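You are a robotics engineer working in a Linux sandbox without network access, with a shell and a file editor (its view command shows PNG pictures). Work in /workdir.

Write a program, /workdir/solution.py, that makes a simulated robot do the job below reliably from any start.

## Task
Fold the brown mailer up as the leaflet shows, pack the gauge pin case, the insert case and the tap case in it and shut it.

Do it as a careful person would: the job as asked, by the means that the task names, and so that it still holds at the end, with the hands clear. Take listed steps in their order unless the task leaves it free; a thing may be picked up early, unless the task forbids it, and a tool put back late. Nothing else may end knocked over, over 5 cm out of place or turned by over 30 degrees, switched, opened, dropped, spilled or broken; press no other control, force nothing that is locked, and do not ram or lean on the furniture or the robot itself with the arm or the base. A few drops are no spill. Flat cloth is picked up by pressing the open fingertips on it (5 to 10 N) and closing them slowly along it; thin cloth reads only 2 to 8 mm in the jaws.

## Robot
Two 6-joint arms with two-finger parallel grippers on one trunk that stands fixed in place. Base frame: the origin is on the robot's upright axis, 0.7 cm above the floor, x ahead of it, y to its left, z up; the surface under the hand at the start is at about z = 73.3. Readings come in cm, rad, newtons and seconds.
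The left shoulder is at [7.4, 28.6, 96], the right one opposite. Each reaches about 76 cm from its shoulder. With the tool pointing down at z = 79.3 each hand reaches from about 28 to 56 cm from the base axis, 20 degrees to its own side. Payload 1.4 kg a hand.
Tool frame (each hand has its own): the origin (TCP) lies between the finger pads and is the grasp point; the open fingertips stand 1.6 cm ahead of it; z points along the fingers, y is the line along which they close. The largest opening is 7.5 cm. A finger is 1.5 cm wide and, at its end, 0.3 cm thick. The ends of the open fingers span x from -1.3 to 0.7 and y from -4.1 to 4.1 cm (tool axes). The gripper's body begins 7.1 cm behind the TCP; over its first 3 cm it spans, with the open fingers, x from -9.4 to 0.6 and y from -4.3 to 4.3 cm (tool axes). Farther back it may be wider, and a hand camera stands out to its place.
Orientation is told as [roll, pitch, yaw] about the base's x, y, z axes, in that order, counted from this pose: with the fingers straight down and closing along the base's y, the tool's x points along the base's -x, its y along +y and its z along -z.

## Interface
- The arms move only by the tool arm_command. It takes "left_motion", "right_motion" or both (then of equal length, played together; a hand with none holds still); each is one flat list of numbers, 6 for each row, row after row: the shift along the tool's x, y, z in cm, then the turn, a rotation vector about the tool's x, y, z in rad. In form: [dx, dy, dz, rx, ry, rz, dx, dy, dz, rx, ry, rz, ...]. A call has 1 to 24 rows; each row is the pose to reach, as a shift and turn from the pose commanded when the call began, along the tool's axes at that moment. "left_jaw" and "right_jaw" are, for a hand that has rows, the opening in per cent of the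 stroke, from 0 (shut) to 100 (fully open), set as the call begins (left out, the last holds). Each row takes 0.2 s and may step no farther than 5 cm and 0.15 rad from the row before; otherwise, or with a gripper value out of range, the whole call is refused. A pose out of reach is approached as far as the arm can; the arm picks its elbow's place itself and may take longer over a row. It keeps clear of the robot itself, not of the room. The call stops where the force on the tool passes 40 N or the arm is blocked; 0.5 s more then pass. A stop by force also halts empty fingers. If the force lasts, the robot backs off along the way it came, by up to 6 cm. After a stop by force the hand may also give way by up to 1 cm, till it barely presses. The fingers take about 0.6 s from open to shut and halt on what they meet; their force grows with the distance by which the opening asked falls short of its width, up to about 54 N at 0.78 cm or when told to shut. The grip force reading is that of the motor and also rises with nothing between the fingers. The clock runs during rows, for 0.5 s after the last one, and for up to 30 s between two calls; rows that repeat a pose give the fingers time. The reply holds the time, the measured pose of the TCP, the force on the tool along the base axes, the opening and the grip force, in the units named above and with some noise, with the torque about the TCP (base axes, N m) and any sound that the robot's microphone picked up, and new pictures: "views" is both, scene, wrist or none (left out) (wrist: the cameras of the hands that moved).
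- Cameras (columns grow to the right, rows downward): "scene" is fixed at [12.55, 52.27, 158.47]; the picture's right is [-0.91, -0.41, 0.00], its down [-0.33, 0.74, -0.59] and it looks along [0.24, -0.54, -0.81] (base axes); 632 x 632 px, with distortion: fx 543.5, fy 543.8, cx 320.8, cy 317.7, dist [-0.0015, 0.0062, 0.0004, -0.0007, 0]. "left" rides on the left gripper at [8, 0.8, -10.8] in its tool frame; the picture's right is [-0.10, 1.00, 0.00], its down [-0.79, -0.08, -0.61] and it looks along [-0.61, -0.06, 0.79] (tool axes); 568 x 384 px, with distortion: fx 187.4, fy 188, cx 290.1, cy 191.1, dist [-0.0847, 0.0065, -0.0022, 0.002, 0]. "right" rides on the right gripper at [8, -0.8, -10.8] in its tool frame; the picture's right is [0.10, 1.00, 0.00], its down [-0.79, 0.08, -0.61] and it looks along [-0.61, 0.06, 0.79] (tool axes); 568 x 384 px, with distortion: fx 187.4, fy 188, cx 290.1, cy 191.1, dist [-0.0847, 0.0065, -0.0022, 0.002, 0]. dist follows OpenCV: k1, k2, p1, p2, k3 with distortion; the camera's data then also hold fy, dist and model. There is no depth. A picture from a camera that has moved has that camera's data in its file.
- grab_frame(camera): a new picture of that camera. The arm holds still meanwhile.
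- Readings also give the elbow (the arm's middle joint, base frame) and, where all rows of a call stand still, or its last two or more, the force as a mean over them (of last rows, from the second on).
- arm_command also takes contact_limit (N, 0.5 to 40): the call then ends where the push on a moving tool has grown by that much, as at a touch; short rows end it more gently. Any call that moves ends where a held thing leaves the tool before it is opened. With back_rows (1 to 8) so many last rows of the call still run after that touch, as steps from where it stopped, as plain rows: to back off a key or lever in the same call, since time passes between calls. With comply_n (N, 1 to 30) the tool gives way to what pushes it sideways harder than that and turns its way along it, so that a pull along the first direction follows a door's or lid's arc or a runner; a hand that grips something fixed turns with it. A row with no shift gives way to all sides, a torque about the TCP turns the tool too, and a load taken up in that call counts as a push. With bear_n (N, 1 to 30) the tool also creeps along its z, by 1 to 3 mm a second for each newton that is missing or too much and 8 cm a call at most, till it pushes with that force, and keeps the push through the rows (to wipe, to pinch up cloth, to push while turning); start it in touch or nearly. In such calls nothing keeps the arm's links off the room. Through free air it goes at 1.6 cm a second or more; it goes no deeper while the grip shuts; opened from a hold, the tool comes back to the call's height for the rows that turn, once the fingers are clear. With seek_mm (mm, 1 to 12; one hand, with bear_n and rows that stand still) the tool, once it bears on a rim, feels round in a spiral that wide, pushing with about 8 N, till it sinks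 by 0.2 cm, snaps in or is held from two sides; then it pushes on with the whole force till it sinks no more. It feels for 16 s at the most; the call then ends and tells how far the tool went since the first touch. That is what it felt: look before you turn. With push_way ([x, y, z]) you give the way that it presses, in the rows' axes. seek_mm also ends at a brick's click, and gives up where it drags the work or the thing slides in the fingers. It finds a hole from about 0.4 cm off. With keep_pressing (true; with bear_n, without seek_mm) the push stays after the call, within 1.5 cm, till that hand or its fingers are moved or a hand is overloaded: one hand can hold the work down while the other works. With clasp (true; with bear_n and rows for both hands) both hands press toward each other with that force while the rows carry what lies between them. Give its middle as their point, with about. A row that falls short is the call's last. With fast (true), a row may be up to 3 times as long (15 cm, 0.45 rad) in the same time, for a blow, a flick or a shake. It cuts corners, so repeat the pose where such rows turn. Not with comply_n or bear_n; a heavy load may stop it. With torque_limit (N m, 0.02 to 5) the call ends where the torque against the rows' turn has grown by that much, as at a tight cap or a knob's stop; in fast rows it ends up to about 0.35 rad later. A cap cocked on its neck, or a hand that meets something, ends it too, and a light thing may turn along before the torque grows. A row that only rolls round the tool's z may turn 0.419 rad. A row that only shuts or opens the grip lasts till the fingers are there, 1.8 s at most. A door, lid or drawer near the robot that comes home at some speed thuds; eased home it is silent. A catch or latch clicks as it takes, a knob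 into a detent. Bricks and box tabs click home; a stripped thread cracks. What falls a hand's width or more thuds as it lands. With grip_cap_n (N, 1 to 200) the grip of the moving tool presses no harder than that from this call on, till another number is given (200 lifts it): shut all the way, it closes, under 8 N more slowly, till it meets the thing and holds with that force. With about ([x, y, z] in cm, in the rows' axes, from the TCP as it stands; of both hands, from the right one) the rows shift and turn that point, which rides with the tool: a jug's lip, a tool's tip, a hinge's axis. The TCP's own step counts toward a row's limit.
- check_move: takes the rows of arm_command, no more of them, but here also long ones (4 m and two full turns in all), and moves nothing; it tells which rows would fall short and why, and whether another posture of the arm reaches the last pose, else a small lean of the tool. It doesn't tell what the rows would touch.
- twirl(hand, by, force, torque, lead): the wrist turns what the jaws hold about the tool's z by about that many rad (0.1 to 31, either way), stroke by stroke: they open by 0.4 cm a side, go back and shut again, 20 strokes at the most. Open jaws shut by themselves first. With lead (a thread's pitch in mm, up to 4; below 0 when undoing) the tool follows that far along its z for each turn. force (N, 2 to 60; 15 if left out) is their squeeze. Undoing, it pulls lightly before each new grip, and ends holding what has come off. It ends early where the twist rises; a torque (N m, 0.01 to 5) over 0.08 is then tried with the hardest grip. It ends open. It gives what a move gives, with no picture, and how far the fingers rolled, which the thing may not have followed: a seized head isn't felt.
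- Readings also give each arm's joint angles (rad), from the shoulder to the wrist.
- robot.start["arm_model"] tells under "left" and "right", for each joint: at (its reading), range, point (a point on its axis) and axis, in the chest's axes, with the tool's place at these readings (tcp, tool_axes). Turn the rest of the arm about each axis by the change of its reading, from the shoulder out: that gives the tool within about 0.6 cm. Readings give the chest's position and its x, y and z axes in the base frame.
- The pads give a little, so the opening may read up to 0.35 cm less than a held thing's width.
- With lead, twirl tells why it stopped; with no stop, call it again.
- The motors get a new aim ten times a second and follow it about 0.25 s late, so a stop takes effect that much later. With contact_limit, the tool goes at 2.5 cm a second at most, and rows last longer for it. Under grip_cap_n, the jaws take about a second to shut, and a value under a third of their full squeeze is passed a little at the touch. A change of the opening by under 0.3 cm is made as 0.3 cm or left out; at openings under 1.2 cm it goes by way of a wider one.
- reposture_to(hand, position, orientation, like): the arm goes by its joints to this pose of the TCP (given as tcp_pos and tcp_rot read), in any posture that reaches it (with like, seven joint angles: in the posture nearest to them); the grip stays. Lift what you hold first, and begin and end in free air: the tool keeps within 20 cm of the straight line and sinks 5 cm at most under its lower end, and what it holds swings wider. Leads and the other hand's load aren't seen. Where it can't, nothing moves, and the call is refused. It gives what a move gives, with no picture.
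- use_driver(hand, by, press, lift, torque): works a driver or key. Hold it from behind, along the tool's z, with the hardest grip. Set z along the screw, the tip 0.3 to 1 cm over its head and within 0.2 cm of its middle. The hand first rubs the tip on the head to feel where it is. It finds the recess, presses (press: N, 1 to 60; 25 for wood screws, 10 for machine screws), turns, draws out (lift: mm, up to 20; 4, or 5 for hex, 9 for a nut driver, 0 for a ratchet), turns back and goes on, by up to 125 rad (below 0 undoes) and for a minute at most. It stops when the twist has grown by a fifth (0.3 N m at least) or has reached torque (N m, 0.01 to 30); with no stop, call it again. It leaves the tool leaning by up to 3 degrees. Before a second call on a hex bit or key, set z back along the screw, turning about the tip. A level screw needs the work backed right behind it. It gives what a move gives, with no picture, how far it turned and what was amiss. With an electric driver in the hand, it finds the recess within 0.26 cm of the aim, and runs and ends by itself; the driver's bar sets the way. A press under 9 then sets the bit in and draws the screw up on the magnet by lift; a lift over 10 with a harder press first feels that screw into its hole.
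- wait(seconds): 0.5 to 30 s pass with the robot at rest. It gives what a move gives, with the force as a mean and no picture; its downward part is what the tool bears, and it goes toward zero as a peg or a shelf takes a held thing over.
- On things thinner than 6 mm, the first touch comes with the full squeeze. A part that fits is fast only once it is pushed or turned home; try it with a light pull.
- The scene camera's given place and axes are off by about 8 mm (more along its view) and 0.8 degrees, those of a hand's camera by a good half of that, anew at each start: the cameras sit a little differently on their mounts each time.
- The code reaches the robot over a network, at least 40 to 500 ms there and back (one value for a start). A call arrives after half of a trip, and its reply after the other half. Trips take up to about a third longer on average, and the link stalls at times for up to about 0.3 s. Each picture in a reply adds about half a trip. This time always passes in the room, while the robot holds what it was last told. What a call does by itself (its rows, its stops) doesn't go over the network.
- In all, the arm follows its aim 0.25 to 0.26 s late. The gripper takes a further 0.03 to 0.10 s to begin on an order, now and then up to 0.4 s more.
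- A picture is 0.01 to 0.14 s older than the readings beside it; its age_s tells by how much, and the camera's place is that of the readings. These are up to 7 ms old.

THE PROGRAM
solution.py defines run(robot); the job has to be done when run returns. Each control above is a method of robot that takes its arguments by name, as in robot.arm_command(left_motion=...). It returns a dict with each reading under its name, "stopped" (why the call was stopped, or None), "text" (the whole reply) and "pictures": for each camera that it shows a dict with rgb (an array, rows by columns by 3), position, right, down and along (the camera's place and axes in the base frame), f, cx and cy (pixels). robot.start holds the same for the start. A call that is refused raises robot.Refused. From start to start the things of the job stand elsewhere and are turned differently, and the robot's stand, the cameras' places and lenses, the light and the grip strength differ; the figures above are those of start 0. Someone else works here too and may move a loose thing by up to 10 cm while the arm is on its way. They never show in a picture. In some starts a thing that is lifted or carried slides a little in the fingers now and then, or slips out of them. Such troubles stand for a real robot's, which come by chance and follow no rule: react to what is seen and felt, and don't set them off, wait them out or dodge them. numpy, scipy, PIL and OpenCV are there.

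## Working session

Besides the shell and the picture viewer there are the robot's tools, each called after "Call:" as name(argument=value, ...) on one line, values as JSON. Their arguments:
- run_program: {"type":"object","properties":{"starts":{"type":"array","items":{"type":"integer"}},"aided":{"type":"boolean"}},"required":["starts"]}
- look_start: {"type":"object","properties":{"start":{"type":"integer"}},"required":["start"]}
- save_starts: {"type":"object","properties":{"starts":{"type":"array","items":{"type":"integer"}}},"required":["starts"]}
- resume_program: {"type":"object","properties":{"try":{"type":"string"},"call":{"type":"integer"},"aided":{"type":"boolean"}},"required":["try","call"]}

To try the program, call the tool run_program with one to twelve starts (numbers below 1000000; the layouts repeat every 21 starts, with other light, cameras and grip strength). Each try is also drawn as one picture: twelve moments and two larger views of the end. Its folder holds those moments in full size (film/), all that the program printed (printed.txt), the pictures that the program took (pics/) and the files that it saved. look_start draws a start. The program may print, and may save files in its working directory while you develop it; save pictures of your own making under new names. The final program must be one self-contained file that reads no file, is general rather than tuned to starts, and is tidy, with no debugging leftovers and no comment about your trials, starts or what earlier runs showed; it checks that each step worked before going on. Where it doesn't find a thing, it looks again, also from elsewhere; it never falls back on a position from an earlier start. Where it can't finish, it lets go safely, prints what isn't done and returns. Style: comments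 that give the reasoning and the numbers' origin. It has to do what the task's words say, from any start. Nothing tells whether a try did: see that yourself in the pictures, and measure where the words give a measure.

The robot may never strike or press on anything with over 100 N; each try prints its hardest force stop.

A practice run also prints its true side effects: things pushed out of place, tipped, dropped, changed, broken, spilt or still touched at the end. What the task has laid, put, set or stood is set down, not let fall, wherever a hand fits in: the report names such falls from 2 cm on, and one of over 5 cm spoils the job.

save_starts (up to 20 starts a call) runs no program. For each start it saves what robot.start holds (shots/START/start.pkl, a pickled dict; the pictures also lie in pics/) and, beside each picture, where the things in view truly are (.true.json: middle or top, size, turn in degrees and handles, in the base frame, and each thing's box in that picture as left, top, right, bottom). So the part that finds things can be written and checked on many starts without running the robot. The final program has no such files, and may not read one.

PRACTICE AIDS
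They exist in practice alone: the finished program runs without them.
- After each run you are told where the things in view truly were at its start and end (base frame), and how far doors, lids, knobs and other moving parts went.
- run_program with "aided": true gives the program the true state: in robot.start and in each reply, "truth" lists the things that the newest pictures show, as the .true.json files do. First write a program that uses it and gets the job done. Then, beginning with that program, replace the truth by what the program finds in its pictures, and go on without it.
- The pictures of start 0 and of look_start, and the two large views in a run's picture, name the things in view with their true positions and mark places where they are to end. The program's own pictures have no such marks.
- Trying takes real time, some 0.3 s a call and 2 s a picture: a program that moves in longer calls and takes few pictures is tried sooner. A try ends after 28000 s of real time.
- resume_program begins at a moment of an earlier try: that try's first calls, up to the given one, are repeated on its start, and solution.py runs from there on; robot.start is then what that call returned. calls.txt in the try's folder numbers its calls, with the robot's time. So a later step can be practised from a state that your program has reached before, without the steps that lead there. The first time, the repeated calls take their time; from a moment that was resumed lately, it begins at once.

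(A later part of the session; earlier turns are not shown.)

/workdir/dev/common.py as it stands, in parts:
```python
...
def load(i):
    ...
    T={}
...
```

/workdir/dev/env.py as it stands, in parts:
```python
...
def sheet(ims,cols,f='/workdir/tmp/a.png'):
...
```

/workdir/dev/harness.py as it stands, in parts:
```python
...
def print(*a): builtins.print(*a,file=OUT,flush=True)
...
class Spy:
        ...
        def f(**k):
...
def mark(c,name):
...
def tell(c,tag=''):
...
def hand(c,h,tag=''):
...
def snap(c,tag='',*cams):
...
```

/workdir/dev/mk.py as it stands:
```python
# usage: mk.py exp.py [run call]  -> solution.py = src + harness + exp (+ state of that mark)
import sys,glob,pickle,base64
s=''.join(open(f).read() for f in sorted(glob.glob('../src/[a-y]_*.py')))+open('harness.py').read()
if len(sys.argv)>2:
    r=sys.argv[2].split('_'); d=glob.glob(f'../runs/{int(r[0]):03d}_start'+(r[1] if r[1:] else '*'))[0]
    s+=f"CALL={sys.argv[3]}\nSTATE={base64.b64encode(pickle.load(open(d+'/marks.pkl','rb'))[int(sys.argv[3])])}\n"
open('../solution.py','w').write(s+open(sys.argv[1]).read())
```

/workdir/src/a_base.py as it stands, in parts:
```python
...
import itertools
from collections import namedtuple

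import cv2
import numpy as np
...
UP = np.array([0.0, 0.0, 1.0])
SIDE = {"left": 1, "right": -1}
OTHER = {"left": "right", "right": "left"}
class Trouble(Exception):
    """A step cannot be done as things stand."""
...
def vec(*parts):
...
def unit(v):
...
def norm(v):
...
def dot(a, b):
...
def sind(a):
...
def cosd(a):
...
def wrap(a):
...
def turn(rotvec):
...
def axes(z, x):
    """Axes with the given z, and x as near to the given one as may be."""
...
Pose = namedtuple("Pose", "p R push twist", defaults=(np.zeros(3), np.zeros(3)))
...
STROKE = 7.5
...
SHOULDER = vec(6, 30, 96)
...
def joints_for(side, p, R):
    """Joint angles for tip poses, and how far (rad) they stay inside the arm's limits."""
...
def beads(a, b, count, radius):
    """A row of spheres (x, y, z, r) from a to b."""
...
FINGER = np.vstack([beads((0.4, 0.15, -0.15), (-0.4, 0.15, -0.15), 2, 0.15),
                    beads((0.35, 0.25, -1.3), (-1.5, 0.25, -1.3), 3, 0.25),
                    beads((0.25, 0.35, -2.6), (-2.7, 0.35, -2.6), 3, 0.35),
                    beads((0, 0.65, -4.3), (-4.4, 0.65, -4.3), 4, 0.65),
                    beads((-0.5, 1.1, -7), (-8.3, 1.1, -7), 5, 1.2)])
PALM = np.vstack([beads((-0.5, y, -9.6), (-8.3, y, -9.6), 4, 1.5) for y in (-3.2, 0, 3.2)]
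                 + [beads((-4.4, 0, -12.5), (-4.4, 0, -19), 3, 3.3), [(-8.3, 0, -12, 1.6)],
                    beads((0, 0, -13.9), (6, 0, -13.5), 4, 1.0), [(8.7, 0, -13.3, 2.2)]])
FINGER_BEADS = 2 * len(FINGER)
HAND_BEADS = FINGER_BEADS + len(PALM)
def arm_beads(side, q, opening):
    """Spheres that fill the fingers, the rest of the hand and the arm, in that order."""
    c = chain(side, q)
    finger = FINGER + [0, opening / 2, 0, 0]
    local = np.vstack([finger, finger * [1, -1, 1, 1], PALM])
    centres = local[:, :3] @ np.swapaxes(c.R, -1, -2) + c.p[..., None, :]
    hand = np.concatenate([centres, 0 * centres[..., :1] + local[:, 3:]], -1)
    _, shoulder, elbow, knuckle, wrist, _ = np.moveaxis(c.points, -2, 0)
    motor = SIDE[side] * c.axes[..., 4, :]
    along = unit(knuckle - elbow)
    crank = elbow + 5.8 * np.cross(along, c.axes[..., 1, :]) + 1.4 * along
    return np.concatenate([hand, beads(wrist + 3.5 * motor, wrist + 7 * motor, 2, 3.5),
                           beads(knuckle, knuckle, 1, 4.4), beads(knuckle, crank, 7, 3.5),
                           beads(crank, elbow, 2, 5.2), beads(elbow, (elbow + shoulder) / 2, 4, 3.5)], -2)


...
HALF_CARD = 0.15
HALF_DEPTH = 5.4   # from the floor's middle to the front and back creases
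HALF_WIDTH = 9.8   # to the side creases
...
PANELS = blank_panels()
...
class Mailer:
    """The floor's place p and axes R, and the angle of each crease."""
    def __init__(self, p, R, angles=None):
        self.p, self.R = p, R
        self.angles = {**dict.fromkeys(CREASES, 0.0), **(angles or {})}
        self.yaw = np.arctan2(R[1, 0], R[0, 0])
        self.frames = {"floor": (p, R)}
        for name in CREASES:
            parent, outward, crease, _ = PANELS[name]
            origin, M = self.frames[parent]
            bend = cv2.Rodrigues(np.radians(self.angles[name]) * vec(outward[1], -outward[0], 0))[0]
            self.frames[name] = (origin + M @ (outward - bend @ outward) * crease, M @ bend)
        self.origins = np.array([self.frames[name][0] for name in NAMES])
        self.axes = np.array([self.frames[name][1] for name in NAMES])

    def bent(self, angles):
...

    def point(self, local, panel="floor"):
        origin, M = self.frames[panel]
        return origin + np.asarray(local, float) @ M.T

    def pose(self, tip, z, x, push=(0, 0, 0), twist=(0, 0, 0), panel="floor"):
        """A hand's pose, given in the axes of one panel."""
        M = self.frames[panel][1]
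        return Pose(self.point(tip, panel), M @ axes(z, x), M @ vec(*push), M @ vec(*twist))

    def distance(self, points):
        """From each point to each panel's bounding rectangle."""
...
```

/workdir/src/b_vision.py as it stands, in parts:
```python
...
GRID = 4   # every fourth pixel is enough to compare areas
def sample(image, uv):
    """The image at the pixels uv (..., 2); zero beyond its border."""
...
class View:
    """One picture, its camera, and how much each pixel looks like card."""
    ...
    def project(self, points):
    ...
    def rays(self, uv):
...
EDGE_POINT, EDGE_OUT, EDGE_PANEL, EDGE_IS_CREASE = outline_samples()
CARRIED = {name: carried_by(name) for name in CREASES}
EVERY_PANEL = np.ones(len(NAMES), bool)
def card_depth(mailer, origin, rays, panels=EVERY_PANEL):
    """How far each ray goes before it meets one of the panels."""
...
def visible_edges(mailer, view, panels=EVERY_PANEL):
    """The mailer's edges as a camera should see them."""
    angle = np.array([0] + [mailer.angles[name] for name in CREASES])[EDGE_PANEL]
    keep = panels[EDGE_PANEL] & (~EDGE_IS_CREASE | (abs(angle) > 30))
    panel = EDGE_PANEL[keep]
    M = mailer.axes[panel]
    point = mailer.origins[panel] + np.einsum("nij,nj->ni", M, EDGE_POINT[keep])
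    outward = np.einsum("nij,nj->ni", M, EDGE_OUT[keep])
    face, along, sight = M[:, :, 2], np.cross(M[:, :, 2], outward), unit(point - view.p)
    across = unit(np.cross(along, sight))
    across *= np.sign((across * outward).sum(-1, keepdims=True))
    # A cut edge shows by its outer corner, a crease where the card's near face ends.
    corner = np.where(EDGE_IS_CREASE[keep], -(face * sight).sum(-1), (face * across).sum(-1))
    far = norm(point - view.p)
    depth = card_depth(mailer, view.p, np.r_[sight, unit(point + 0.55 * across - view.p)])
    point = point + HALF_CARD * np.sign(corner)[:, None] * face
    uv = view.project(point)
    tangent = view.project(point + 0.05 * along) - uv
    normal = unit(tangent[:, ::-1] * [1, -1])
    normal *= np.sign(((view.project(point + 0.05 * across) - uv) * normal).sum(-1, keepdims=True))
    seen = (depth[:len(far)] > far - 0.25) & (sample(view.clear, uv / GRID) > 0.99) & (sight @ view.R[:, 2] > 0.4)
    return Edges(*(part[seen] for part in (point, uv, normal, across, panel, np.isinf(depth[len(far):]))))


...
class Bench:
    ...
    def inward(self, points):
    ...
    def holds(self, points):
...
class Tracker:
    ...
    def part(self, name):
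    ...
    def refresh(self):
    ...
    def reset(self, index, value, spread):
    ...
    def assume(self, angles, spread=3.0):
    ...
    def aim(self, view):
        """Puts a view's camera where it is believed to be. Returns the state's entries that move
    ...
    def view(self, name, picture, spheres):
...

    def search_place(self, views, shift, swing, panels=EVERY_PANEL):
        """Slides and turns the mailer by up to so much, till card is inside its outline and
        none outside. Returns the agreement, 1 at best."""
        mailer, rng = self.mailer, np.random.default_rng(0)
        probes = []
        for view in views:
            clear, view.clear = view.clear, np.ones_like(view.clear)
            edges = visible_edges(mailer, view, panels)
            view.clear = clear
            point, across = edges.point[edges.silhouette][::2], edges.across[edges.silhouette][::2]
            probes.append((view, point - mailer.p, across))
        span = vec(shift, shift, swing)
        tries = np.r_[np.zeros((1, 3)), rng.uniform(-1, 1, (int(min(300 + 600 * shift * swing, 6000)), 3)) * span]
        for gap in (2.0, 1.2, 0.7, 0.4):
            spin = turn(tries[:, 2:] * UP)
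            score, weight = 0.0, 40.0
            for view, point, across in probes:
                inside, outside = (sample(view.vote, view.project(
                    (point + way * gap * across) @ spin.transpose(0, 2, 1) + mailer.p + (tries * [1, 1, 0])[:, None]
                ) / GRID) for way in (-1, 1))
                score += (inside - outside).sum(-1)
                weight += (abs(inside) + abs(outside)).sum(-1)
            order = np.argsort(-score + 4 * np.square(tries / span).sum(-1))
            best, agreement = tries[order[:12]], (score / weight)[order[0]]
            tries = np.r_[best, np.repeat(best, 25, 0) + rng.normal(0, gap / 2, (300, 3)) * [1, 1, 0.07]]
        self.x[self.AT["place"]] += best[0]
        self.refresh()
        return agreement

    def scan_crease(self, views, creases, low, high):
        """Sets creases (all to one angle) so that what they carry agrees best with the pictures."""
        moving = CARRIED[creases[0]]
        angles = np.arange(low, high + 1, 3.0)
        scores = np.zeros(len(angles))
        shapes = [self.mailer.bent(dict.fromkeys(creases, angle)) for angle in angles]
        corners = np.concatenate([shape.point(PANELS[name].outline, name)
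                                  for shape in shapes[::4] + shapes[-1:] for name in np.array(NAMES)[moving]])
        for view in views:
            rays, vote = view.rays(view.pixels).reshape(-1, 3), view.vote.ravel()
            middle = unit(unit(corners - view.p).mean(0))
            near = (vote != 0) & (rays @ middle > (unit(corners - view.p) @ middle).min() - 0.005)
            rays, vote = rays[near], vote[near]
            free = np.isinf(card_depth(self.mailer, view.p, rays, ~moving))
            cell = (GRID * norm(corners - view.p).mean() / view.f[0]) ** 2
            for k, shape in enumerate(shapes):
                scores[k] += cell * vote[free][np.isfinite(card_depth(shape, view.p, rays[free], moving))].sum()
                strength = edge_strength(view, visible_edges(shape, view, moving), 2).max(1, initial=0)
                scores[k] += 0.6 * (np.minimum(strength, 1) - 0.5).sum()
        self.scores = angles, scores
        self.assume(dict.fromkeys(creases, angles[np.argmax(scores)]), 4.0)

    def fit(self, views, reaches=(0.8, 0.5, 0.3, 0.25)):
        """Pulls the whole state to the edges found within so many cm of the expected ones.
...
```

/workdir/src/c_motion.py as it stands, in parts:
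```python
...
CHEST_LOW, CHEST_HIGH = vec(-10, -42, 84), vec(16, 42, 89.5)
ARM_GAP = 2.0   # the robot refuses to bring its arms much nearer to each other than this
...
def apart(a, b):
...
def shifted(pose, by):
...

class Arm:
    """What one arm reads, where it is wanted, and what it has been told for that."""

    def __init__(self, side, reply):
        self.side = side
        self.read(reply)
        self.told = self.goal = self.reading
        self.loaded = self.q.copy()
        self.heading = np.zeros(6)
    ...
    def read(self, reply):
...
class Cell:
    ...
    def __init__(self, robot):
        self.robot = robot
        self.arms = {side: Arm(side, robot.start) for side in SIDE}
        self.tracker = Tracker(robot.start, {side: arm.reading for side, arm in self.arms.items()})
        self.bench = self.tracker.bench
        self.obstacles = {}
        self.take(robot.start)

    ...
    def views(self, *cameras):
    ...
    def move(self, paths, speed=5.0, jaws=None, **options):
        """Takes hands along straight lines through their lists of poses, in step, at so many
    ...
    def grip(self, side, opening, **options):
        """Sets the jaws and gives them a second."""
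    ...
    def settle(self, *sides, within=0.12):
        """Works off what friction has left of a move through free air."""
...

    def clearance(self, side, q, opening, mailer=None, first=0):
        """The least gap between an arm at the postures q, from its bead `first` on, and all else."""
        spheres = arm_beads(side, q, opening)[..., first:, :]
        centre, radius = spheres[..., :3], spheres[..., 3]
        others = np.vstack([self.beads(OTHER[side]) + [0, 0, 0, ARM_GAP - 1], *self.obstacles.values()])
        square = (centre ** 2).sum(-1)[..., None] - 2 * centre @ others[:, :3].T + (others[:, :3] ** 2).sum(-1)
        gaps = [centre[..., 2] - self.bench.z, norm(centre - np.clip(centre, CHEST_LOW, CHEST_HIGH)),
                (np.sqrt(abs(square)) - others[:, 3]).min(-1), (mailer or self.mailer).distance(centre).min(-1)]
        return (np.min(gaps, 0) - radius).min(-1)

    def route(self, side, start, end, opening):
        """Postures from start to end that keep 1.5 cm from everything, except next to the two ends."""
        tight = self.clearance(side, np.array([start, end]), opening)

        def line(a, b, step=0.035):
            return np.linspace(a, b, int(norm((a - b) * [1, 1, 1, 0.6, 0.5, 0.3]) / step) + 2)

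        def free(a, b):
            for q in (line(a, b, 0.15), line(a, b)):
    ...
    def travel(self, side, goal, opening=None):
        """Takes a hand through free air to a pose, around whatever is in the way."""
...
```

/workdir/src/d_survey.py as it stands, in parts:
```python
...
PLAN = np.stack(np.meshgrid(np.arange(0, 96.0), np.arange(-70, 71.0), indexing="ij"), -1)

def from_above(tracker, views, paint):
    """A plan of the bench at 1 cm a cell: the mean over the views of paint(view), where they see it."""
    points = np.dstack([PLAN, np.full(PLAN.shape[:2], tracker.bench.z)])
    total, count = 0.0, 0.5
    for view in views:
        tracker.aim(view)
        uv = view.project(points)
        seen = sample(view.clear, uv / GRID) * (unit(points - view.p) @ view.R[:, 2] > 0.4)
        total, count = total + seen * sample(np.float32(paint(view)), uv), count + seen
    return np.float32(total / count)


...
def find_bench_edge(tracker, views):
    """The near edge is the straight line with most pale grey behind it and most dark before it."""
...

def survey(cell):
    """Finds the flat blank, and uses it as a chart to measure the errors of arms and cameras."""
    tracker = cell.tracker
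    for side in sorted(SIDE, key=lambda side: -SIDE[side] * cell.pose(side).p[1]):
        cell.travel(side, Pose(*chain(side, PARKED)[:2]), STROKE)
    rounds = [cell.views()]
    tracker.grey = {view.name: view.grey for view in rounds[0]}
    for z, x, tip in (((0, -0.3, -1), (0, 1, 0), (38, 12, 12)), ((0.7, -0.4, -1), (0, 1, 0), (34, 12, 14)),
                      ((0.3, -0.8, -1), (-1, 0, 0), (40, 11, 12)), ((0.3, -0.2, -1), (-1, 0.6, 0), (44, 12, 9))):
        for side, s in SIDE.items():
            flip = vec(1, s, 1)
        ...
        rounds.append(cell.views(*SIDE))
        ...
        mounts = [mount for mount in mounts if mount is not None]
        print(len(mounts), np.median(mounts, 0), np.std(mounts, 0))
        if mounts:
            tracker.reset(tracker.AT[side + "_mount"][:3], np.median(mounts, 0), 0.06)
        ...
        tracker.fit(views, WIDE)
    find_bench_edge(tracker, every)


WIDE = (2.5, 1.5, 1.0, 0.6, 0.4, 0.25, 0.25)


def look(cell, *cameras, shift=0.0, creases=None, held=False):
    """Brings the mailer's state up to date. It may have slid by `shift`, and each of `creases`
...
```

View /workdir/tmp/a.png

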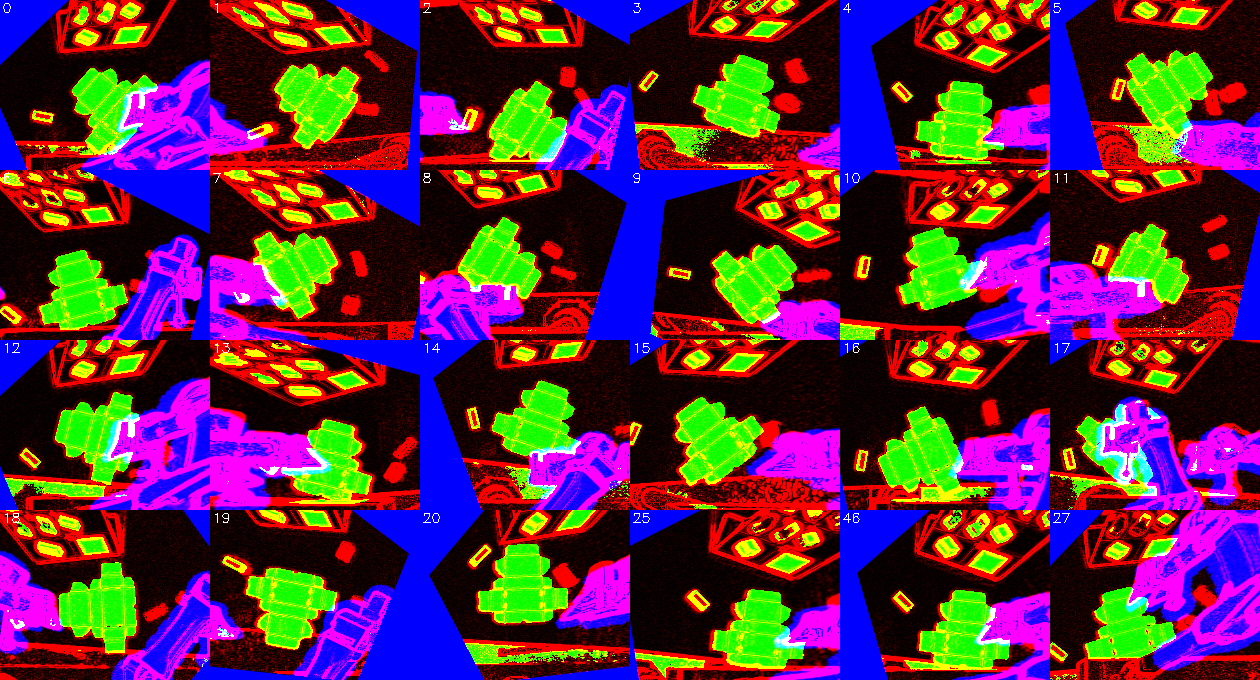

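```bash
cd /workdir; python - <<'E'
s=open('src/b_vision.py').read()
a=s.index('    def search_place'); b=s.index('    def scan_crease')
s=s[:a]+'''    def search_place(self, views, shift, swing, panels=EVERY_PANEL):
        """Slides and turns the mailer by up to so much, till its panels show as card in all views."""
        mailer, rng = self.mailer, np.random.default_rng(0)
        points = mailer.spread(FACE_POINT, FACE_PANEL)[panels[FACE_PANEL]] - mailer.p
        span = vec(shift, shift, swing)
        tries = np.r_[np.zeros((1, 3)), rng.uniform(-1, 1, (int(200 + 40 * shift ** 2 * swing), 3)) * span]
        for scatter in (1.2, 0.6, 0.3, 0):
            moved = points @ turn(tries[:, 2:] * UP).transpose(0, 2, 1) + mailer.p + (tries * [1, 1, 0])[:, None]
            votes = np.hstack([sample(view.vote, view.project(moved) / GRID) for view in views])
            # Bench where card should be speaks clearly; card may be any panel, so it counts less.
            score = np.minimum(votes, 0.25 * votes).sum(-1) - np.square(tries / span).sum(-1)
            best = tries[np.argsort(-score)[:12]]
            tries = np.r_[best, np.repeat(best, 25, 0) + rng.normal(0, scatter, (300, 3)) * [1, 1, 0.08]]
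        self.x[self.AT["place"]] += best[0]
        self.refresh()

'''+s[b:]
s=s.replace('''CARRIED = {name''','''FACE_POINT, FACE_PANEL = (EDGE_POINT - 0.4 * EDGE_OUT)[::2], EDGE_PANEL[::2]
CARRIED = {name''')
s=s.replace('''    point = mailer.origins[panel] + np.einsum("nij,nj->ni", M, EDGE_POINT[keep])
''','''    point = mailer.spread(EDGE_POINT[keep], panel)
''')
open('src/b_vision.py','w').write(s)
s=open('src/a_base.py').read()
s=s.replace('''    def pose(self, tip,''','''    def spread(self, points, panels):
        """Where points of the blank are, each on the panel with the given number."""
        return self.origins[panels] + np.einsum("nij,nj->ni", self.axes[panels], points)

    def pose(self, tip,''')
s=s.replace('''        self.yaw = np.arctan2(R[1, 0], R[0, 0])
''','''        self.place = vec(p[0], p[1], np.arctan2(R[1, 0], R[0, 0]))
''')
open('src/a_base.py','w').write(s)
E
cd dev; cat > cs.py <<'E'
exec(open('env.py').read())
from common import load
ims=[]
for i in list(range(21))+[25,46,27,48,29,50]:
    d,T=load(i)
    for n in ('gauge pin case','insert case','tap case'):
        for cam,p in d['pictures'].items():
            if n not in T or cam=='scene' and i%3: continue
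            v=View(cam,p); P=vec(*T[n]['centre']); u=v.project(P); far=norm(P-v.p)
            if unit(P-v.p)@v.R[:,2]<.6 or (cam!='scene' and far>36) or not(20<u[0]<v.light.shape[1]-20 and 20<u[1]<v.light.shape[0]-20): continue
            k=v.f[0]/far*10; g=u+np.stack(np.meshgrid(np.linspace(-k,k,90),np.linspace(-k,k,90)),-1)
            ims.append(np.hstack([sample(v.rgb,g),np.uint8(255*np.dstack([sample(v.red,g)>.3,sample(v.red,g)<-.17,sample(v.yellow,g)<-.22]))]))
print(len(ims)); sheet(ims[:49],7)
E
python cs.py
```

```text
33
```

View /workdir/tmp/a.png

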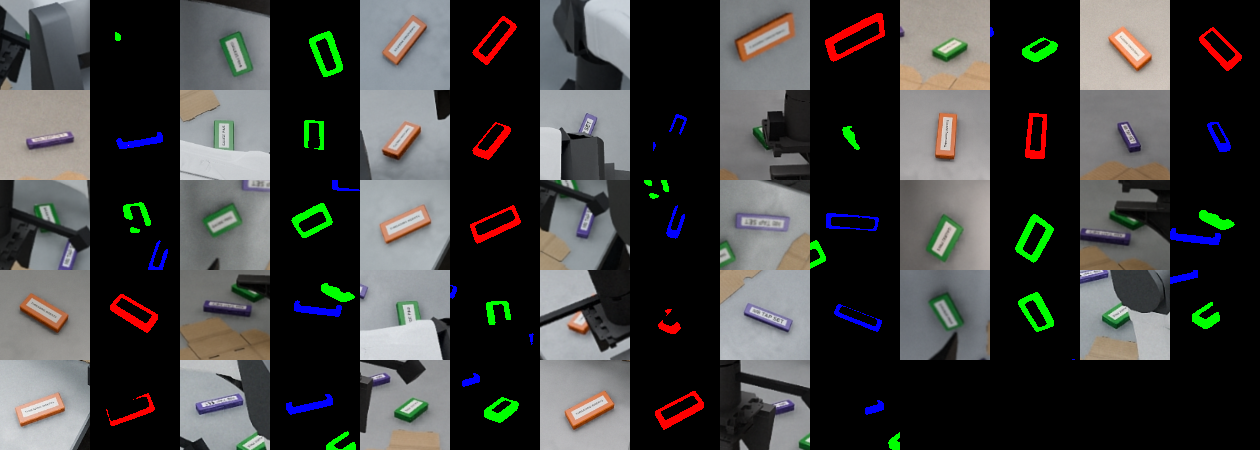

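```bash
cd /workdir; python - <<'E'
s=open('src/a_base.py').read()
s=s.replace('''    local = np.vstack([finger, finger * [1, -1, 1, 1], PALM])''','''    local = np.vstack([np.hstack([finger, finger * [1, -1, 1, 1]]).reshape(-1, 4), PALM])''')
s=s.replace('''FINGER_BEADS = 2 * len(FINGER)''','''TIP_BEADS = 2 * np.count_nonzero(FINGER[:, 2] > -2)
FINGER_BEADS = 2 * len(FINGER)''')
s=s.replace('''Spheres that fill the fingers, the rest''','''Spheres that fill the fingers from the tips on, the rest''')
s=s.replace('''from collections import namedtuple
''','''from collections import namedtuple
from functools import partial
''')
s=s.replace('''    def point(self, local,''','''    def put(self, place):
        return Mailer(vec(place[0], place[1], self.p[2]), turn(place[2] * UP), self.angles)

    def point(self, local,''')
open('src/a_base.py','w').write(s)

s=open('src/c_motion.py').read()
a=s.index('    def clearance'); b=s.index('    def route')
s=s[:a]+'''    def clearance(self, side, q, opening):
        """The least gap between an arm at the postures q and all else."""
        spheres = arm_beads(side, q, opening)
        others = np.vstack([self.beads(OTHER[side]) + [0, 0, 0, ARM_GAP - 1], *self.obstacles.values()])
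        return np.min([chest_gap(spheres), gap_between(spheres, others), self.work_gap(spheres, self.mailer)], 0)

    def work_gap(self, spheres, mailer):
        """The least gap between spheres and the bench or the mailer."""
        gaps = np.minimum(spheres[..., 2] - self.bench.z, mailer.distance(spheres[..., :3]).min(-1))
        return (gaps - spheres[..., 3]).min(-1)

'''+s[b:]
s=s.replace('''class Arm:''','''def gap_between(spheres, others):
    centres = spheres[..., :3]
    square = dot(centres, centres)[..., None] - 2 * centres @ others[:, :3].T + dot(others[:, :3], others[:, :3])
    return ((np.sqrt(abs(square)) - others[:, 3]).min(-1, initial=99) - spheres[..., 3]).min(-1)


def chest_gap(spheres):
    return (norm(spheres[..., :3] - np.clip(spheres[..., :3], CHEST_LOW, CHEST_HIGH)) - spheres[..., 3]).min(-1)


class Arm:''')
s=s.replace('''        self.obstacles = {}
''','''        self.obstacles = {"leaflet": np.zeros((0, 4))}
        self.cases = {}
''')
open('src/c_motion.py','w').write(s)

s=open('src/d_survey.py').read()
s=s.replace('''def from_above(tracker, views, paint):''','''def from_above(tracker, views, paint, height=0.0):''').replace("np.full(PLAN.shape[:2], tracker.bench.z)","np.full(PLAN.shape[:2], tracker.bench.z + height)")
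s=s.replace("        print(len(mounts), np.median(mounts, 0), np.std(mounts, 0))\n","")
s=s.replace('''def survey(cell):''','''def mailer_mask(mailer, view):
    """1 where a view shows the mailer, with a margin of a few pixels."""
    hit = np.isfinite(card_depth(mailer, view.p, view.rays(view.pixels).reshape(-1, 3)))
    coarse = cv2.dilate(np.float32(hit).reshape(view.clear.shape), np.ones((3, 3)))
    return cv2.resize(coarse, view.light.shape[::-1])


def find_leaflet(cell, view):
    """The bench is smooth, so the leaflet is the largest patch of lines behind the blank."""
    lines = abs(cv2.GaussianBlur(view.light, (0, 0), 0.8) - cv2.GaussianBlur(view.light, (0, 0), 3)) > 0.025
    plan = from_above(cell.tracker, [view], lambda _: cv2.blur(np.float32(lines), (5, 5))) > 0.25
    spots = np.dstack([PLAN, np.full(PLAN.shape[:2], cell.bench.z)])
    plan &= cell.bench.holds(PLAN) & (cell.bench.inward(PLAN) > 30) & (cell.mailer.distance(spots).min(-1) > 2)
    count, labels = cv2.connectedComponents(np.uint8(plan))
    sizes = np.bincount(labels[plan], minlength=count)
    sheet = np.zeros(plan.shape, np.uint8)
    if sizes.max() > 110:   # more than a case covers
        cv2.fillConvexPoly(sheet, cv2.convexHull(np.argwhere(labels == sizes.argmax())[:, ::-1]), 1)
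    sheet = np.maximum.accumulate(sheet, 0)
    cell.free = cell.bench.holds(PLAN + [2, 0]) & (cv2.dilate(sheet, np.ones((3, 3))) == 0)
    rim = spots[(sheet > cv2.erode(sheet, np.ones((3, 3)))) & (PLAN.sum(-1) % 3 == 0) & (PLAN[..., 0] < 85)]
    cell.obstacles["leaflet"] = beads(rim + [3, 0, 0], rim + [8, 0, 24], 6, 3.0).reshape(-1, 4)


# Each case's size, and how much a pixel has its colour (about 1): green, orange and purple.
Kind = namedtuple("Kind", "size tint")
CASES = {"gauge pin case": Kind(vec(7.4, 4.4, 1.7), lambda view: -view.red / 0.32),
         "insert case": Kind(vec(9.8, 4.0, 1.6), lambda view: view.red / 0.3),
         "tap case": Kind(vec(10.4, 2.6, 1.6), lambda view: -view.yellow / 0.4)}
Case = namedtuple("Case", "p yaw")   # p is the middle of its underside


def case_beads(name, case):
    length, width, height = CASES[name].size
    local = np.vstack([beads((0.9 - length / 2, y, height / 2), (length / 2 - 0.9, y, height / 2), 6, 1.0)
                       for y in (0.9 - width / 2, width / 2 - 0.9)])
    return np.c_[case.p + local[:, :3] @ turn(case.yaw * UP).T, local[:, 3]]


def find_case(cell, views, name):
    """Fits a case's outline to where its colour shows most. False if it isn't seen well."""
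    (length, width, height), tint = CASES[name]
    paints = {}
    for view in views:
        cell.tracker.aim(view)
        # Card is a little red too, so over the mailer only what is redder than that counts.
        paint = tint(view) - (name == "insert case") * mailer_mask(cell.mailer, view)
        paints[view] = np.float32(np.clip(paint, 0, 1) * (view.light > 3.2))
    plan = from_above(cell.tracker, views, lambda view: cv2.blur(paints[view] ** 2, (5, 5)), height / 2)
    near = PLAN.reshape(-1, 2)[cv2.GaussianBlur(plan * cell.free, (0, 0), 2.5).argmax()]
    in_box = (abs((vec(*near, 0) - cell.mailer.p) @ cell.mailer.R)[:2] < (HALF_WIDTH, HALF_DEPTH)).all()
    level = cell.bench.z + 2 * HALF_CARD * in_box
    ticks = [(vec(t * length, s * width / 2, 0), vec(0, s, 0)) for t in np.linspace(-0.42, 0.42, 9) for s in (-1, 1)]
    ticks += [(vec(s * length / 2, t * width, 0), vec(s, 0, 0)) for t in np.linspace(-0.3, 0.3, 5) for s in (-1, 1)]
    rng = np.random.default_rng(0)
    tries = vec(*near, 0) + rng.uniform(-1, 1, (2500, 3)) * [4, 4, np.pi / 2]
    for gap in (1.0, 0.6, 0.4, 0.25):
        point, outward = (np.array(part) @ turn(tries[:, 2:] * UP).transpose(0, 2, 1) for part in zip(*ticks))
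        point += tries[:, None] * [1, 1, 0] + level * UP
        score, weight = 0.0, 8.0
        for view in views:
            # The outline runs along the foot of the sides that face the camera, else along their top.
            facing = dot(outward, view.p - point)[..., None] > 0
            edge = point + height * UP * ~facing
            inner, outer = view.project(edge + 0.2 * (facing * UP - outward)), view.project(edge + gap * outward)
            seen = sample(view.clear, inner / GRID) * sample(view.clear, outer / GRID)
            score += (seen * (sample(paints[view], inner) - sample(paints[view], outer))).sum(-1)
            weight += seen.sum(-1)
        order = np.argsort(-score)[:12]
        best, match = tries[order], (score / weight)[order[0]]
        tries = np.r_[best, np.repeat(best, 30, 0) + rng.normal(0, gap / 3, (360, 3)) * [1, 1, 0.2]]
    cell.match = match
    if match > 0.2:
        cell.cases[name] = Case(vec(*best[0, :2], level), best[0, 2])
        cell.obstacles[name] = case_beads(name, cell.cases[name])
    return match > 0.2


def survey(cell):''')
s=s.replace('''    find_bench_edge(tracker, every)
''','''    find_bench_edge(tracker, every)
    find_leaflet(cell, rounds[0][2])
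    for name in CASES:
        find_case(cell, every, name)
''')
a=s.index('def look(')
s=s[:a]+'''def look(cell, *cameras, shift=0.4, creases=None):
    """Brings the mailer's state up to date. It may have slid by `shift`, and each of `creases`
    may lie anywhere in its (low, high). Where it isn't there, it is sought farther afield."""
    tracker, creases = cell.tracker, creases or {}
    steady = ~np.any([~EVERY_PANEL] + [CARRIED[name] for name in creases], 0)
    views = cell.views(*cameras)
    before, results = (tracker.x, tracker.P), []
    for reach, swing in ((shift, 0.1 * shift), (13, 0.8)):
        tracker.x, tracker.P = before[0].copy(), before[1].copy()
        if reach >= 1:
            tracker.search_place(views, reach, swing, steady)
        tracker.reset(tracker.AT["place"], tracker.part("place"), min(reach, 2) * vec(1, 1, 0.08))
        for name, (low, high) in creases.items():
            tracker.scan_crease(views, [name] + [name.replace("wall top", "inner wall")] * ("top" in name), low, high)
        results.append((tracker.fit(views, WIDE[1 + (reach < 1):]), tracker.x, tracker.P))
        if results[-1][0] > 0.6:
            break
        views += [cell.views(name)[0] for name in tracker.given if name not in [view.name for view in views]]
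    cell.match, tracker.x, tracker.P = max(results, key=lambda result: result[0])
    tracker.refresh()
    return views
'''
open('src/d_survey.py','w').write(s)
E
cat > src/e_plan.py <<'E'


# ------------------------------------------------------------------ planning

# A stroke of work is a list of keys: a hand's pose and opening, and the mailer's shape by then.
# A way to do it names the hand, and makes the keys for a given mailer.
Key = namedtuple("Key", "pose opening mailer")
Way = namedtuple("Way", "side make")

# The mailer is worked on with its front wall toward the robot, give or take 60 degrees.
PLACES = np.array(list(itertools.product(np.arange(30, 53, 2.0), np.arange(-20, 21, 4.0),
                                         np.radians(np.arange(-150, -29, 7.5)))))
BLANK_MIDDLE = vec(0, 4.5, 0)   # centre of the least circle round the flat blank


def ways(make, sides=SIDE, **choices):
    return [Way(side, partial(make, **dict(zip(choices, values))))
            for values in itertools.product(*choices.values()) for side in sides]


def stacked(keys):
    return np.array([key.pose.p for key in keys]), np.array([key.pose.R for key in keys])


def ease(cell, side, p, R):
    """How freely an arm passes through poses (..., K): its least room at the joints' limits
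    (0.1 rad counts 1) and at the chest (1 is 2 cm). A low fingertip must be over the bench."""
    q, room = joints_for(side, p, R)
    over_bench = np.where(p[..., 2] < cell.bench.z + 0.6, cell.bench.inward(p) - 4, 9)
    result = np.minimum(10 * room, over_bench).min(-1) - 9.0 * (abs(np.diff(q[..., 5])) > 2).any(-1)
    result, some = np.array(result), result > 0
    result[some] = np.minimum(result[some], chest_gap(arm_beads(side, q[some], 0)).min(-1) - 1)
    return result


def swept(side, keys):
    """The arm's beads at each key."""
    return np.array([arm_beads(side, q, key.opening) for q, key in zip(joints_for(side, *stacked(keys))[0], keys)])


def margin(cell, side, keys, first=FINGER_BEADS):
    """A stroke's least room to spare, from the bead `first` on. 1 is just enough, 3 plenty."""
    result = min(ease(cell, side, *stacked(keys)), 3)
    if result > 0:
        for spheres, key in zip(swept(side, keys), keys):
            result = min(result, 0.5 + 2 * cell.work_gap(spheres[first:], key.mailer),
                         gap_between(spheres, cell.obstacles["leaflet"]) - 1)
    return result


def ranked(cell, options, mailer):
    """(margin, way) for the ways that will do, the best first."""
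    rated = [(margin(cell, way.side, way.make(mailer)), way) for way in options]
    return sorted((pair for pair in rated if pair[0] >= 1), key=lambda pair: -pair[0])


def carried_to(mailer, places, points):
    """Where points that ride with the mailer come to lie for each of its places."""
    spin = turn((places[:, 2:] - mailer.place[2]) * UP)
    return (points - mailer.p * [1, 1, 0]) @ spin.transpose(0, 2, 1) + places[:, None] * [1, 1, 0], spin


def outline_beads(mailer, places):
    points = carried_to(mailer, places, mailer.spread(EDGE_POINT[::6], EDGE_PANEL[::6]))[0]
    return np.concatenate([points, 0.5 + 0 * points[..., :1]], -1)


def standing_room(cell, mailer, places):
    """How well the mailer stays on the bench and off the leaflet at each place; 1 is enough."""
    room = cell.bench.inward(carried_to(mailer, places, mailer.point([BLANK_MIDDLE / 2]))[0][:, 0]) - 7.5
    return np.minimum(room, [gap_between(spheres, cell.obstacles["leaflet"][::6]) - 1
                             for spheres in outline_beads(mailer, places)])


def arrange(cell, *strokes):
    """Moves the mailer, if need be, to where each stroke has a way that will do.
    Returns those of the first stroke, the best first."""
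    for attempt in range(12):
        mailer = cell.mailer
        here = [ranked(cell, options, mailer) for options in strokes]
        if all(here):
            return [way for _, way in here[0]]
        room = np.minimum(standing_room(cell, mailer, PLACES) + 1, 3)
        for options in strokes:
            some, best = room > 1, 0
            for way in options:
                p, R = stacked(way.make(mailer))
                p, spin = carried_to(mailer, PLACES[some], p)
                best = np.maximum(best, ease(cell, way.side, p, spin[:, None] @ R))
            room[some] = np.minimum(room[some], best)
        cost = norm((PLACES - mailer.place)[:, :2]) / 12 + abs(wrap(PLACES[:, 2] - mailer.place[2])) - 1.5 * room
        goal = next((PLACES[k] for k in np.argsort(cost + 99 * (room < 1.2))[:60]
                     if all(ranked(cell, options, mailer.put(PLACES[k])) for options in strokes)), None)
        if goal is not None:
            shift_mailer(cell, goal)
        elif len(strokes) > 1:
            strokes = strokes[:-1]
        else:
            break
    raise Trouble("the mailer cannot be brought within reach")


def watching(cell, side, target, away):
    """A pose `away` from the target on the arm's own side, from which its camera sees the target."""
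    tip = vec(np.clip(target[0] - 4, 32, 44), target[1] + SIDE[side] * away, cell.bench.z + 24)
    return Pose(tip, axes(unit(target - tip) - 0.5 * UP, SHOULDER * [1, SIDE[side], 0] - tip * [1, 1, 0]))


def stand_by(cell, side, keys=(), target=None):
    """Takes an idle hand out of the way of the other hand's keys, to where it can watch."""
    target = cell.mailer.p if target is None else target
    others = np.vstack([cell.beads(OTHER[side]), *(swept(OTHER[side], keys) if keys else ())])
    for away in (17, 23, 29, 36, 44):
        pose = watching(cell, side, target, away)
        q, room = joints_for(side, pose.p, pose.R)
        spheres = arm_beads(side, q, STROKE)
        if room > 0.1 and min([gap_between(spheres, others) - ARM_GAP - 1, cell.work_gap(spheres, cell.mailer)]
                              + [cell.work_gap(spheres, key.mailer) for key in keys]) > 3:
            if apart(pose, cell.pose(side))[0] > 2:
                cell.travel(side, pose, STROKE)
            return


def approach(cell, way):
    """Brings a hand to its first key, and corrects it by what the cameras see from there.
    Returns the keys for the mailer as it now lies."""
    keys = way.make(cell.mailer)
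    cell.travel(way.side, keys[0].pose, keys[0].opening)
    look(cell)
    fresh = way.make(cell.mailer)
    if apart(fresh[0].pose, keys[0].pose)[0] > 1.5:
        raise Trouble("the mailer is not where it was")
    cell.move({way.side: [fresh[0].pose]})
    cell.settle(way.side)
    return fresh


def follow(cell, side, keys, speed=4.0, **options):
    if not cell.move({side: [key.pose for key in keys]}, speed, **options):
        raise Trouble(f"the {side} hand was stopped")


def withdraw(cell, side, far=3.0, opening=None):
    """Takes the load off a hand and draws it back along its fingers."""
    goal = cell.arms[side].goal
    if opening is not None:
        cell.move({side: [shifted(goal, 0)]}, 8)
        cell.grip(side, opening)
    cell.move({side: [shifted(goal, 0), shifted(goal, -far * goal.R[:, 2])]}, 8)


# ------------------------------------------------------------------ moving the mailer

DRAG_PRESS = 8.0        # clearly more than the joints' friction
BENCH_FRICTION = 0.5
DRAG_SPOTS = [vec(x, y, HALF_CARD) for x, y in ((-19, 0), (19, 0), (-12.5, 0), (12.5, 0), (0, 0), (-6, -8), (6, -8),
                                                (-6, 8), (6, 8), (-6, 17), (6, 17), (0, 24))]


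def upright(side, tip, push=(0, 0, 0)):
    """The hand pointing down with its camera toward its shoulder; far out it leans to reach."""
    out = (tip - SHOULDER * [1, SIDE[side], 1]) * [1, 1, 0]
    lean = np.clip((norm(out) - 36) * 1.5, 0, 50)
    return Pose(tip, axes(sind(lean) * unit(out) - cosd(lean) * UP, -out), vec(*push))


def drag_keys(side, mailer, places, spot):
    tips = carried_to(mailer, places, mailer.point([spot]))[0][:, 0]
    pushes = DRAG_PRESS * (BENCH_FRICTION * unit(np.gradient(tips, axis=0)) - UP)
    poses = [upright(side, tips[0] + 2 * UP), upright(side, tips[0]), upright(side, tips[0], -DRAG_PRESS * UP)]
    poses += [upright(side, tip, push) for tip, push in zip(tips, pushes)]
    poses += [upright(side, tips[-1], -DRAG_PRESS * UP), upright(side, tips[-1]), upright(side, tips[-1] + 3 * UP)]
    return [Key(pose, 0, mailer.put(place)) for pose, place in zip(poses, [places[0]] * 3 + [*places] + [places[-1]] * 3)]


def plan_drag(cell, goal):
    """The longest drag toward a place that two fingertips can make: its places, and both hands' keys."""
    mailer = cell.mailer
    start, end = mailer.point(BLANK_MIDDLE), mailer.put(goal).point(BLANK_MIDDLE)
    swing = wrap(goal[2] - mailer.place[2])
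    spots = [spot for spot in DRAG_SPOTS if mailer.distance(mailer.point(spot)).min() < 0.1]
    least = min(standing_room(cell, mailer, mailer.place[None])[0] - 0.3, 0.5)
    detours = sorted(itertools.product((-8, -4, 0, 4, 8), (-12, -6, 0, 6, 12), [0]), key=norm)
    for limit, detour in itertools.product((1.3, 0.9, 0.5, 0.0), detours):
        shares = np.linspace(0, 1, 6)[:, None]
        yaws = mailer.place[2] + np.clip(swing, -limit, limit) * shares
        places = start + (end + detour - start) * shares - turn(yaws * UP) @ BLANK_MIDDLE
        places[:, 2:] = yaws
        if standing_room(cell, mailer, places).min() < least or norm((places[-1] - places[0]) * [1, 1, 15]) < 0.5:
            continue
        strokes = {side: [drag_keys(side, mailer, places, spot) for spot in spots] for side in SIDE}
        strokes = [[(keys, swept(side, keys)) for keys in strokes[side] if margin(cell, side, keys, TIP_BEADS) > 1]
                   for side in SIDE]
        pairs = [(norm(left[1].pose.p - right[1].pose.p), left, right)
                 for (left, own), (right, other) in itertools.product(*strokes)
                 if min(map(gap_between, own, other)) > ARM_GAP + 2]
        span, left, right = max(pairs, key=lambda pair: pair[0], default=(0, 0, 0))
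        if span > 17:   # wide enough to turn the blank with little force
            return places, {"left": left, "right": right}
    raise Trouble("the blank cannot be dragged from where it lies")


def shift_mailer(cell, goal):
    """Moves the mailer toward a place, as far as one stroke takes it."""
    places, strokes = plan_drag(cell, goal)
    print('  drag',cell.mailer.place*[1,1,57.3],places[-1]*[1,1,57.3],'goal',goal*[1,1,57.3])
    for side in sorted(SIDE, key=lambda side: -gap_between(swept(side, strokes[side])[0], cell.beads(OTHER[side]))):
        cell.travel(side, strokes[side][0].pose, 0)
    look(cell)
    if norm((cell.mailer.place - places[0]) * [1, 1, 0]) + 20 * abs(wrap(cell.mailer.place - places[0])[2]) < 1.5:
        cell.move({side: [key.pose for key in keys] for side, keys in strokes.items()}, 7)
        cell.tracker.reset(cell.tracker.AT["place"], places[-1], [2, 2, 0.15])
        look(cell, shift=4)
        tell(cell,f'dragged {cell.match:.2f}')
E
cat > src/f_walls.py <<'E'


# ------------------------------------------------------------------ the front and back walls

# Let go after a fold, a crease keeps about 0.64 of what lay beyond its first 16 degrees.
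ELASTIC, KEPT = 16.0, 0.64
WALL_MOMENT = 0.45   # N cm for each degree that a long wall is held off its rest


def rest_after(angle):
    return KEPT * max(angle - ELASTIC, 0)


def pry_keys(mailer, name, along, camera, lean, top):
    """Raises a flat panel's free edge. One open finger presses the card down inside the crease,
    the other squeezes against the cut edge, and the hand rolls over the first."""
    outward = PANELS[name].outward
    beside = np.cross(outward, UP)
    creases = [name] + [name.replace("inner wall", "wall top")] * ("inner" in name)
    crease = np.mean([PANELS[each].crease for each in creases])
    length = {"front wall": 5.8, "back wall": 5.5}.get(name, 6.03)
    start = sum(mailer.angles[each] for each in creases)
    inside = min(STROKE - length * cosd(start) - 0.4, 1.6)

    def key(roll, press, opening=None, lift=0.0, outer=-2.0):
        angle = start if opening else max(roll + np.degrees(np.arcsin(inside * sind(roll) / length)), start)
        opening = opening or inside * cosd(roll) + length * cosd(angle - roll)
        half = opening / 2 * (cosd(roll) * outward + sind(roll) * UP)
        tip = (crease - inside) * outward + along * beside + (HALF_CARD + lift + 0.25 * sind(max(roll, 0))) * UP
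        fingers = cosd(lean) * (sind(roll) * outward - cosd(roll) * UP) - sind(lean) * camera * beside
        twist = np.cross(half, UP) * (press - 2 * outer)
        return Key(mailer.pose(tip + half + 0.55 * sind(lean) * UP, fingers, camera * beside, -press * UP, twist),
                   opening, mailer.bent(dict.fromkeys(creases, angle / len(creases))))

    # At -2.3 degrees one fingertip is on the card and the other on the bench, bearing 4 of the 22 N
    # that keep the inner one from sliding under the squeeze.
    return [key(-2.3, 0, STROKE, 2.0, 0), key(-2.3, 0, STROKE, 0, 0), key(-2.3, 22, STROKE, 0, 4), key(-2.3, 22, outer=4),
            *(key(roll, np.interp(roll, (10, 45), (22, 14))) for roll in np.linspace(3, top, 5))]


def pry(cell, way):
    side = way.side
    keys = approach(cell, way); hand(cell,side,'hover')
    follow(cell, side, keys[1:3]); hand(cell,side,'press')
    follow(cell, side, keys[3:4] * 4, jaws={side: 0}, grip_cap_n=15); hand(cell,side,'squeeze')
    follow(cell, side, keys[4:6], 5); hand(cell,side,'half')
    if cell.arms[side].opening > 4.5:
        follow(cell, side, keys[6:], 5); hand(cell,side,'top')
    snap(cell,'top',side)
    withdraw(cell, side, 3, STROKE)
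    return keys[-1].mailer


def wall_keys(mailer, name, end, slant, start, top, yielding=0):
    """Folds a long wall over by a pinch on its faces, pressing down so that the bench takes the
    moment. The lid leaves only an ear to hold the back wall by; that may yield a little."""
    s = PANELS[name].outward[1]
    held = name if s < 0 else ("left" if end < 0 else "right") + " back ear"
    fingers = vec(-np.sign(end) * cosd(slant), -s * sind(slant), 0)
    camera = vec(np.sign(end) * sind(slant), -s * cosd(slant), 0)
    tip = vec(end, s * (HALF_DEPTH + 3.3), 0)

    def key(angle, opening, back=0.0, press=0.0):
        shape = mailer.bent({held: -yielding * max(angle - 90, 0) / 57, name: angle})
        pose = shape.pose(tip - back * fingers, fingers, camera, panel=held)
        moment = WALL_MOMENT * (angle - rest_after(angle)) * (press > 0)
        # The bench answers the push at the point of the floor where it balances the crease's moment.
        answer = shape.point((np.clip(end, -9, 9), s * (HALF_DEPTH - moment / max(press, 1)), 0))
        return Key(pose._replace(push=-press * UP, twist=np.cross(answer - pose.p, -press * UP)), opening,
                   shape if press else mailer)

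    return [key(start, 2.6, 4.0), key(start, 2.6), *(key(angle, 0.3, press=6.0) for angle in np.linspace(start, top, 7))]


def fold_wall(cell, way):
    side = way.side
    keys = approach(cell, way); hand(cell,side,'hover')
    follow(cell, side, keys[1:2]); hand(cell,side,'in'); snap(cell,'in',side)
    cell.grip(side, 0, grip_cap_n=200); hand(cell,side,'pinch')
    follow(cell, side, keys[2:6], 6); hand(cell,side,'half'); snap(cell,'half')
    follow(cell, side, keys[6:], 6); hand(cell,side,'top'); snap(cell,'top','scene',side)
    upright_key = way.make(cell.mailer, top=88)[-1]
    cell.move({side: [shifted(key.pose, 0) for key in (keys[-2], keys[-3], upright_key)]}, 7)
    withdraw(cell, side, 4, 2.6)


def raise_wall(cell, name):
    back = name == "back wall"
    for attempt in range(4):
        angle = cell.mailer.angles[name]
        if angle > 82:
            return
        start = max(angle, 44 if back else 55)
        if back:
            folds = ways(partial(wall_keys, name=name, start=start, top=147), end=(-13, 13), slant=(48, 40), yielding=(15, 30))
            pries = [Way(side, partial(pry_keys, name=name, along=11.4 * end, camera=end, lean=lean, top=66))
                     for lean in (0, 15) for end in (-1, 1) for side in SIDE]
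        else:
            folds = ways(partial(wall_keys, name=name, start=start, top=147), end=(-6, 6), slant=(90, 75, 60, 45))
            pries = ways(partial(pry_keys, name=name, top=42), lean=(0, 15, 28), along=(-6.5, 6.5), camera=(-1, 1))
        if angle < (30 if back else 15):
            way = arrange(cell, pries, folds)[0]; print('  pry',way.side,way.make.keywords)
            stand_by(cell, OTHER[way.side], way.make(cell.mailer))
            pry(cell, way)
            look(cell, shift=2, creases={name: (0, 60)})
        else:
            way = arrange(cell, folds)[0]; print('  fold',way.side,way.make.keywords)
            stand_by(cell, OTHER[way.side], way.make(cell.mailer))
            fold_wall(cell, way)
            cell.tracker.assume({side + name.replace("wall", "ear").join(" " + "") if 0 else f"{side} {name[:-5]} ear": -5 for side in SIDE}, 10)
            look(cell, shift=2, creases={name: (angle - 5, 105)})
        tell(cell,f'{cell.match:.2f}'); mark(cell,name)
    raise Trouble(f"the {name} does not stand")
E
sed -i 's/side + name.replace("wall", "ear").join(" " + "") if 0 else //' src/f_walls.py
cd dev; cat > x5.py <<'E'
def main(c):
    survey(c); tell(c,'survey'); print(c.bench.__dict__,'leaflet',c.obstacles['leaflet'][:,0].min(initial=99)-3)
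    for n,k in c.cases.items(): t=c.robot.T.get(n,{}); print('  ',n,k.p,round(np.degrees(k.yaw)%180),t.get('centre'),t.get('yaw',0)%180)
    mark(c,'surveyed')
    raise_wall(c,'back wall'); raise_wall(c,'front wall')
E
python mk.py x5.py; time python dry.py 3; cut -c1-170 ../tmp/out.txt | head -30
```

```text
Traceback (most recent call last):
  File "solution.py", line 1457, in run
    try: main(c); mark(c,'end')
         ~~~~^^^
  File "solution.py", line 1474, in main
    survey(c); tell(c,'survey'); print(c.bench.__dict__,'leaflet',c.obstacles['leaflet'][:,0].min(initial=99)-3)
               ~~~~^^^^^^^^^^^^
  File "solution.py", line 1448, in tell
    print('  >>',c.robot.n,tag,M.p.round(1),round(np.degrees(wrap(M.yaw))),'|',*m.get('centre',[]),m.get('yaw'),m.get('tilt'),' '.join(f"{short(n)}={M.angles[n]:.0f}/{T.g
                                                                  ^^^^^
AttributeError: 'Mailer' object has no attribute 'yaw'

real	0m3.088s
user	0m3.501s
sys	0m0.134s
```

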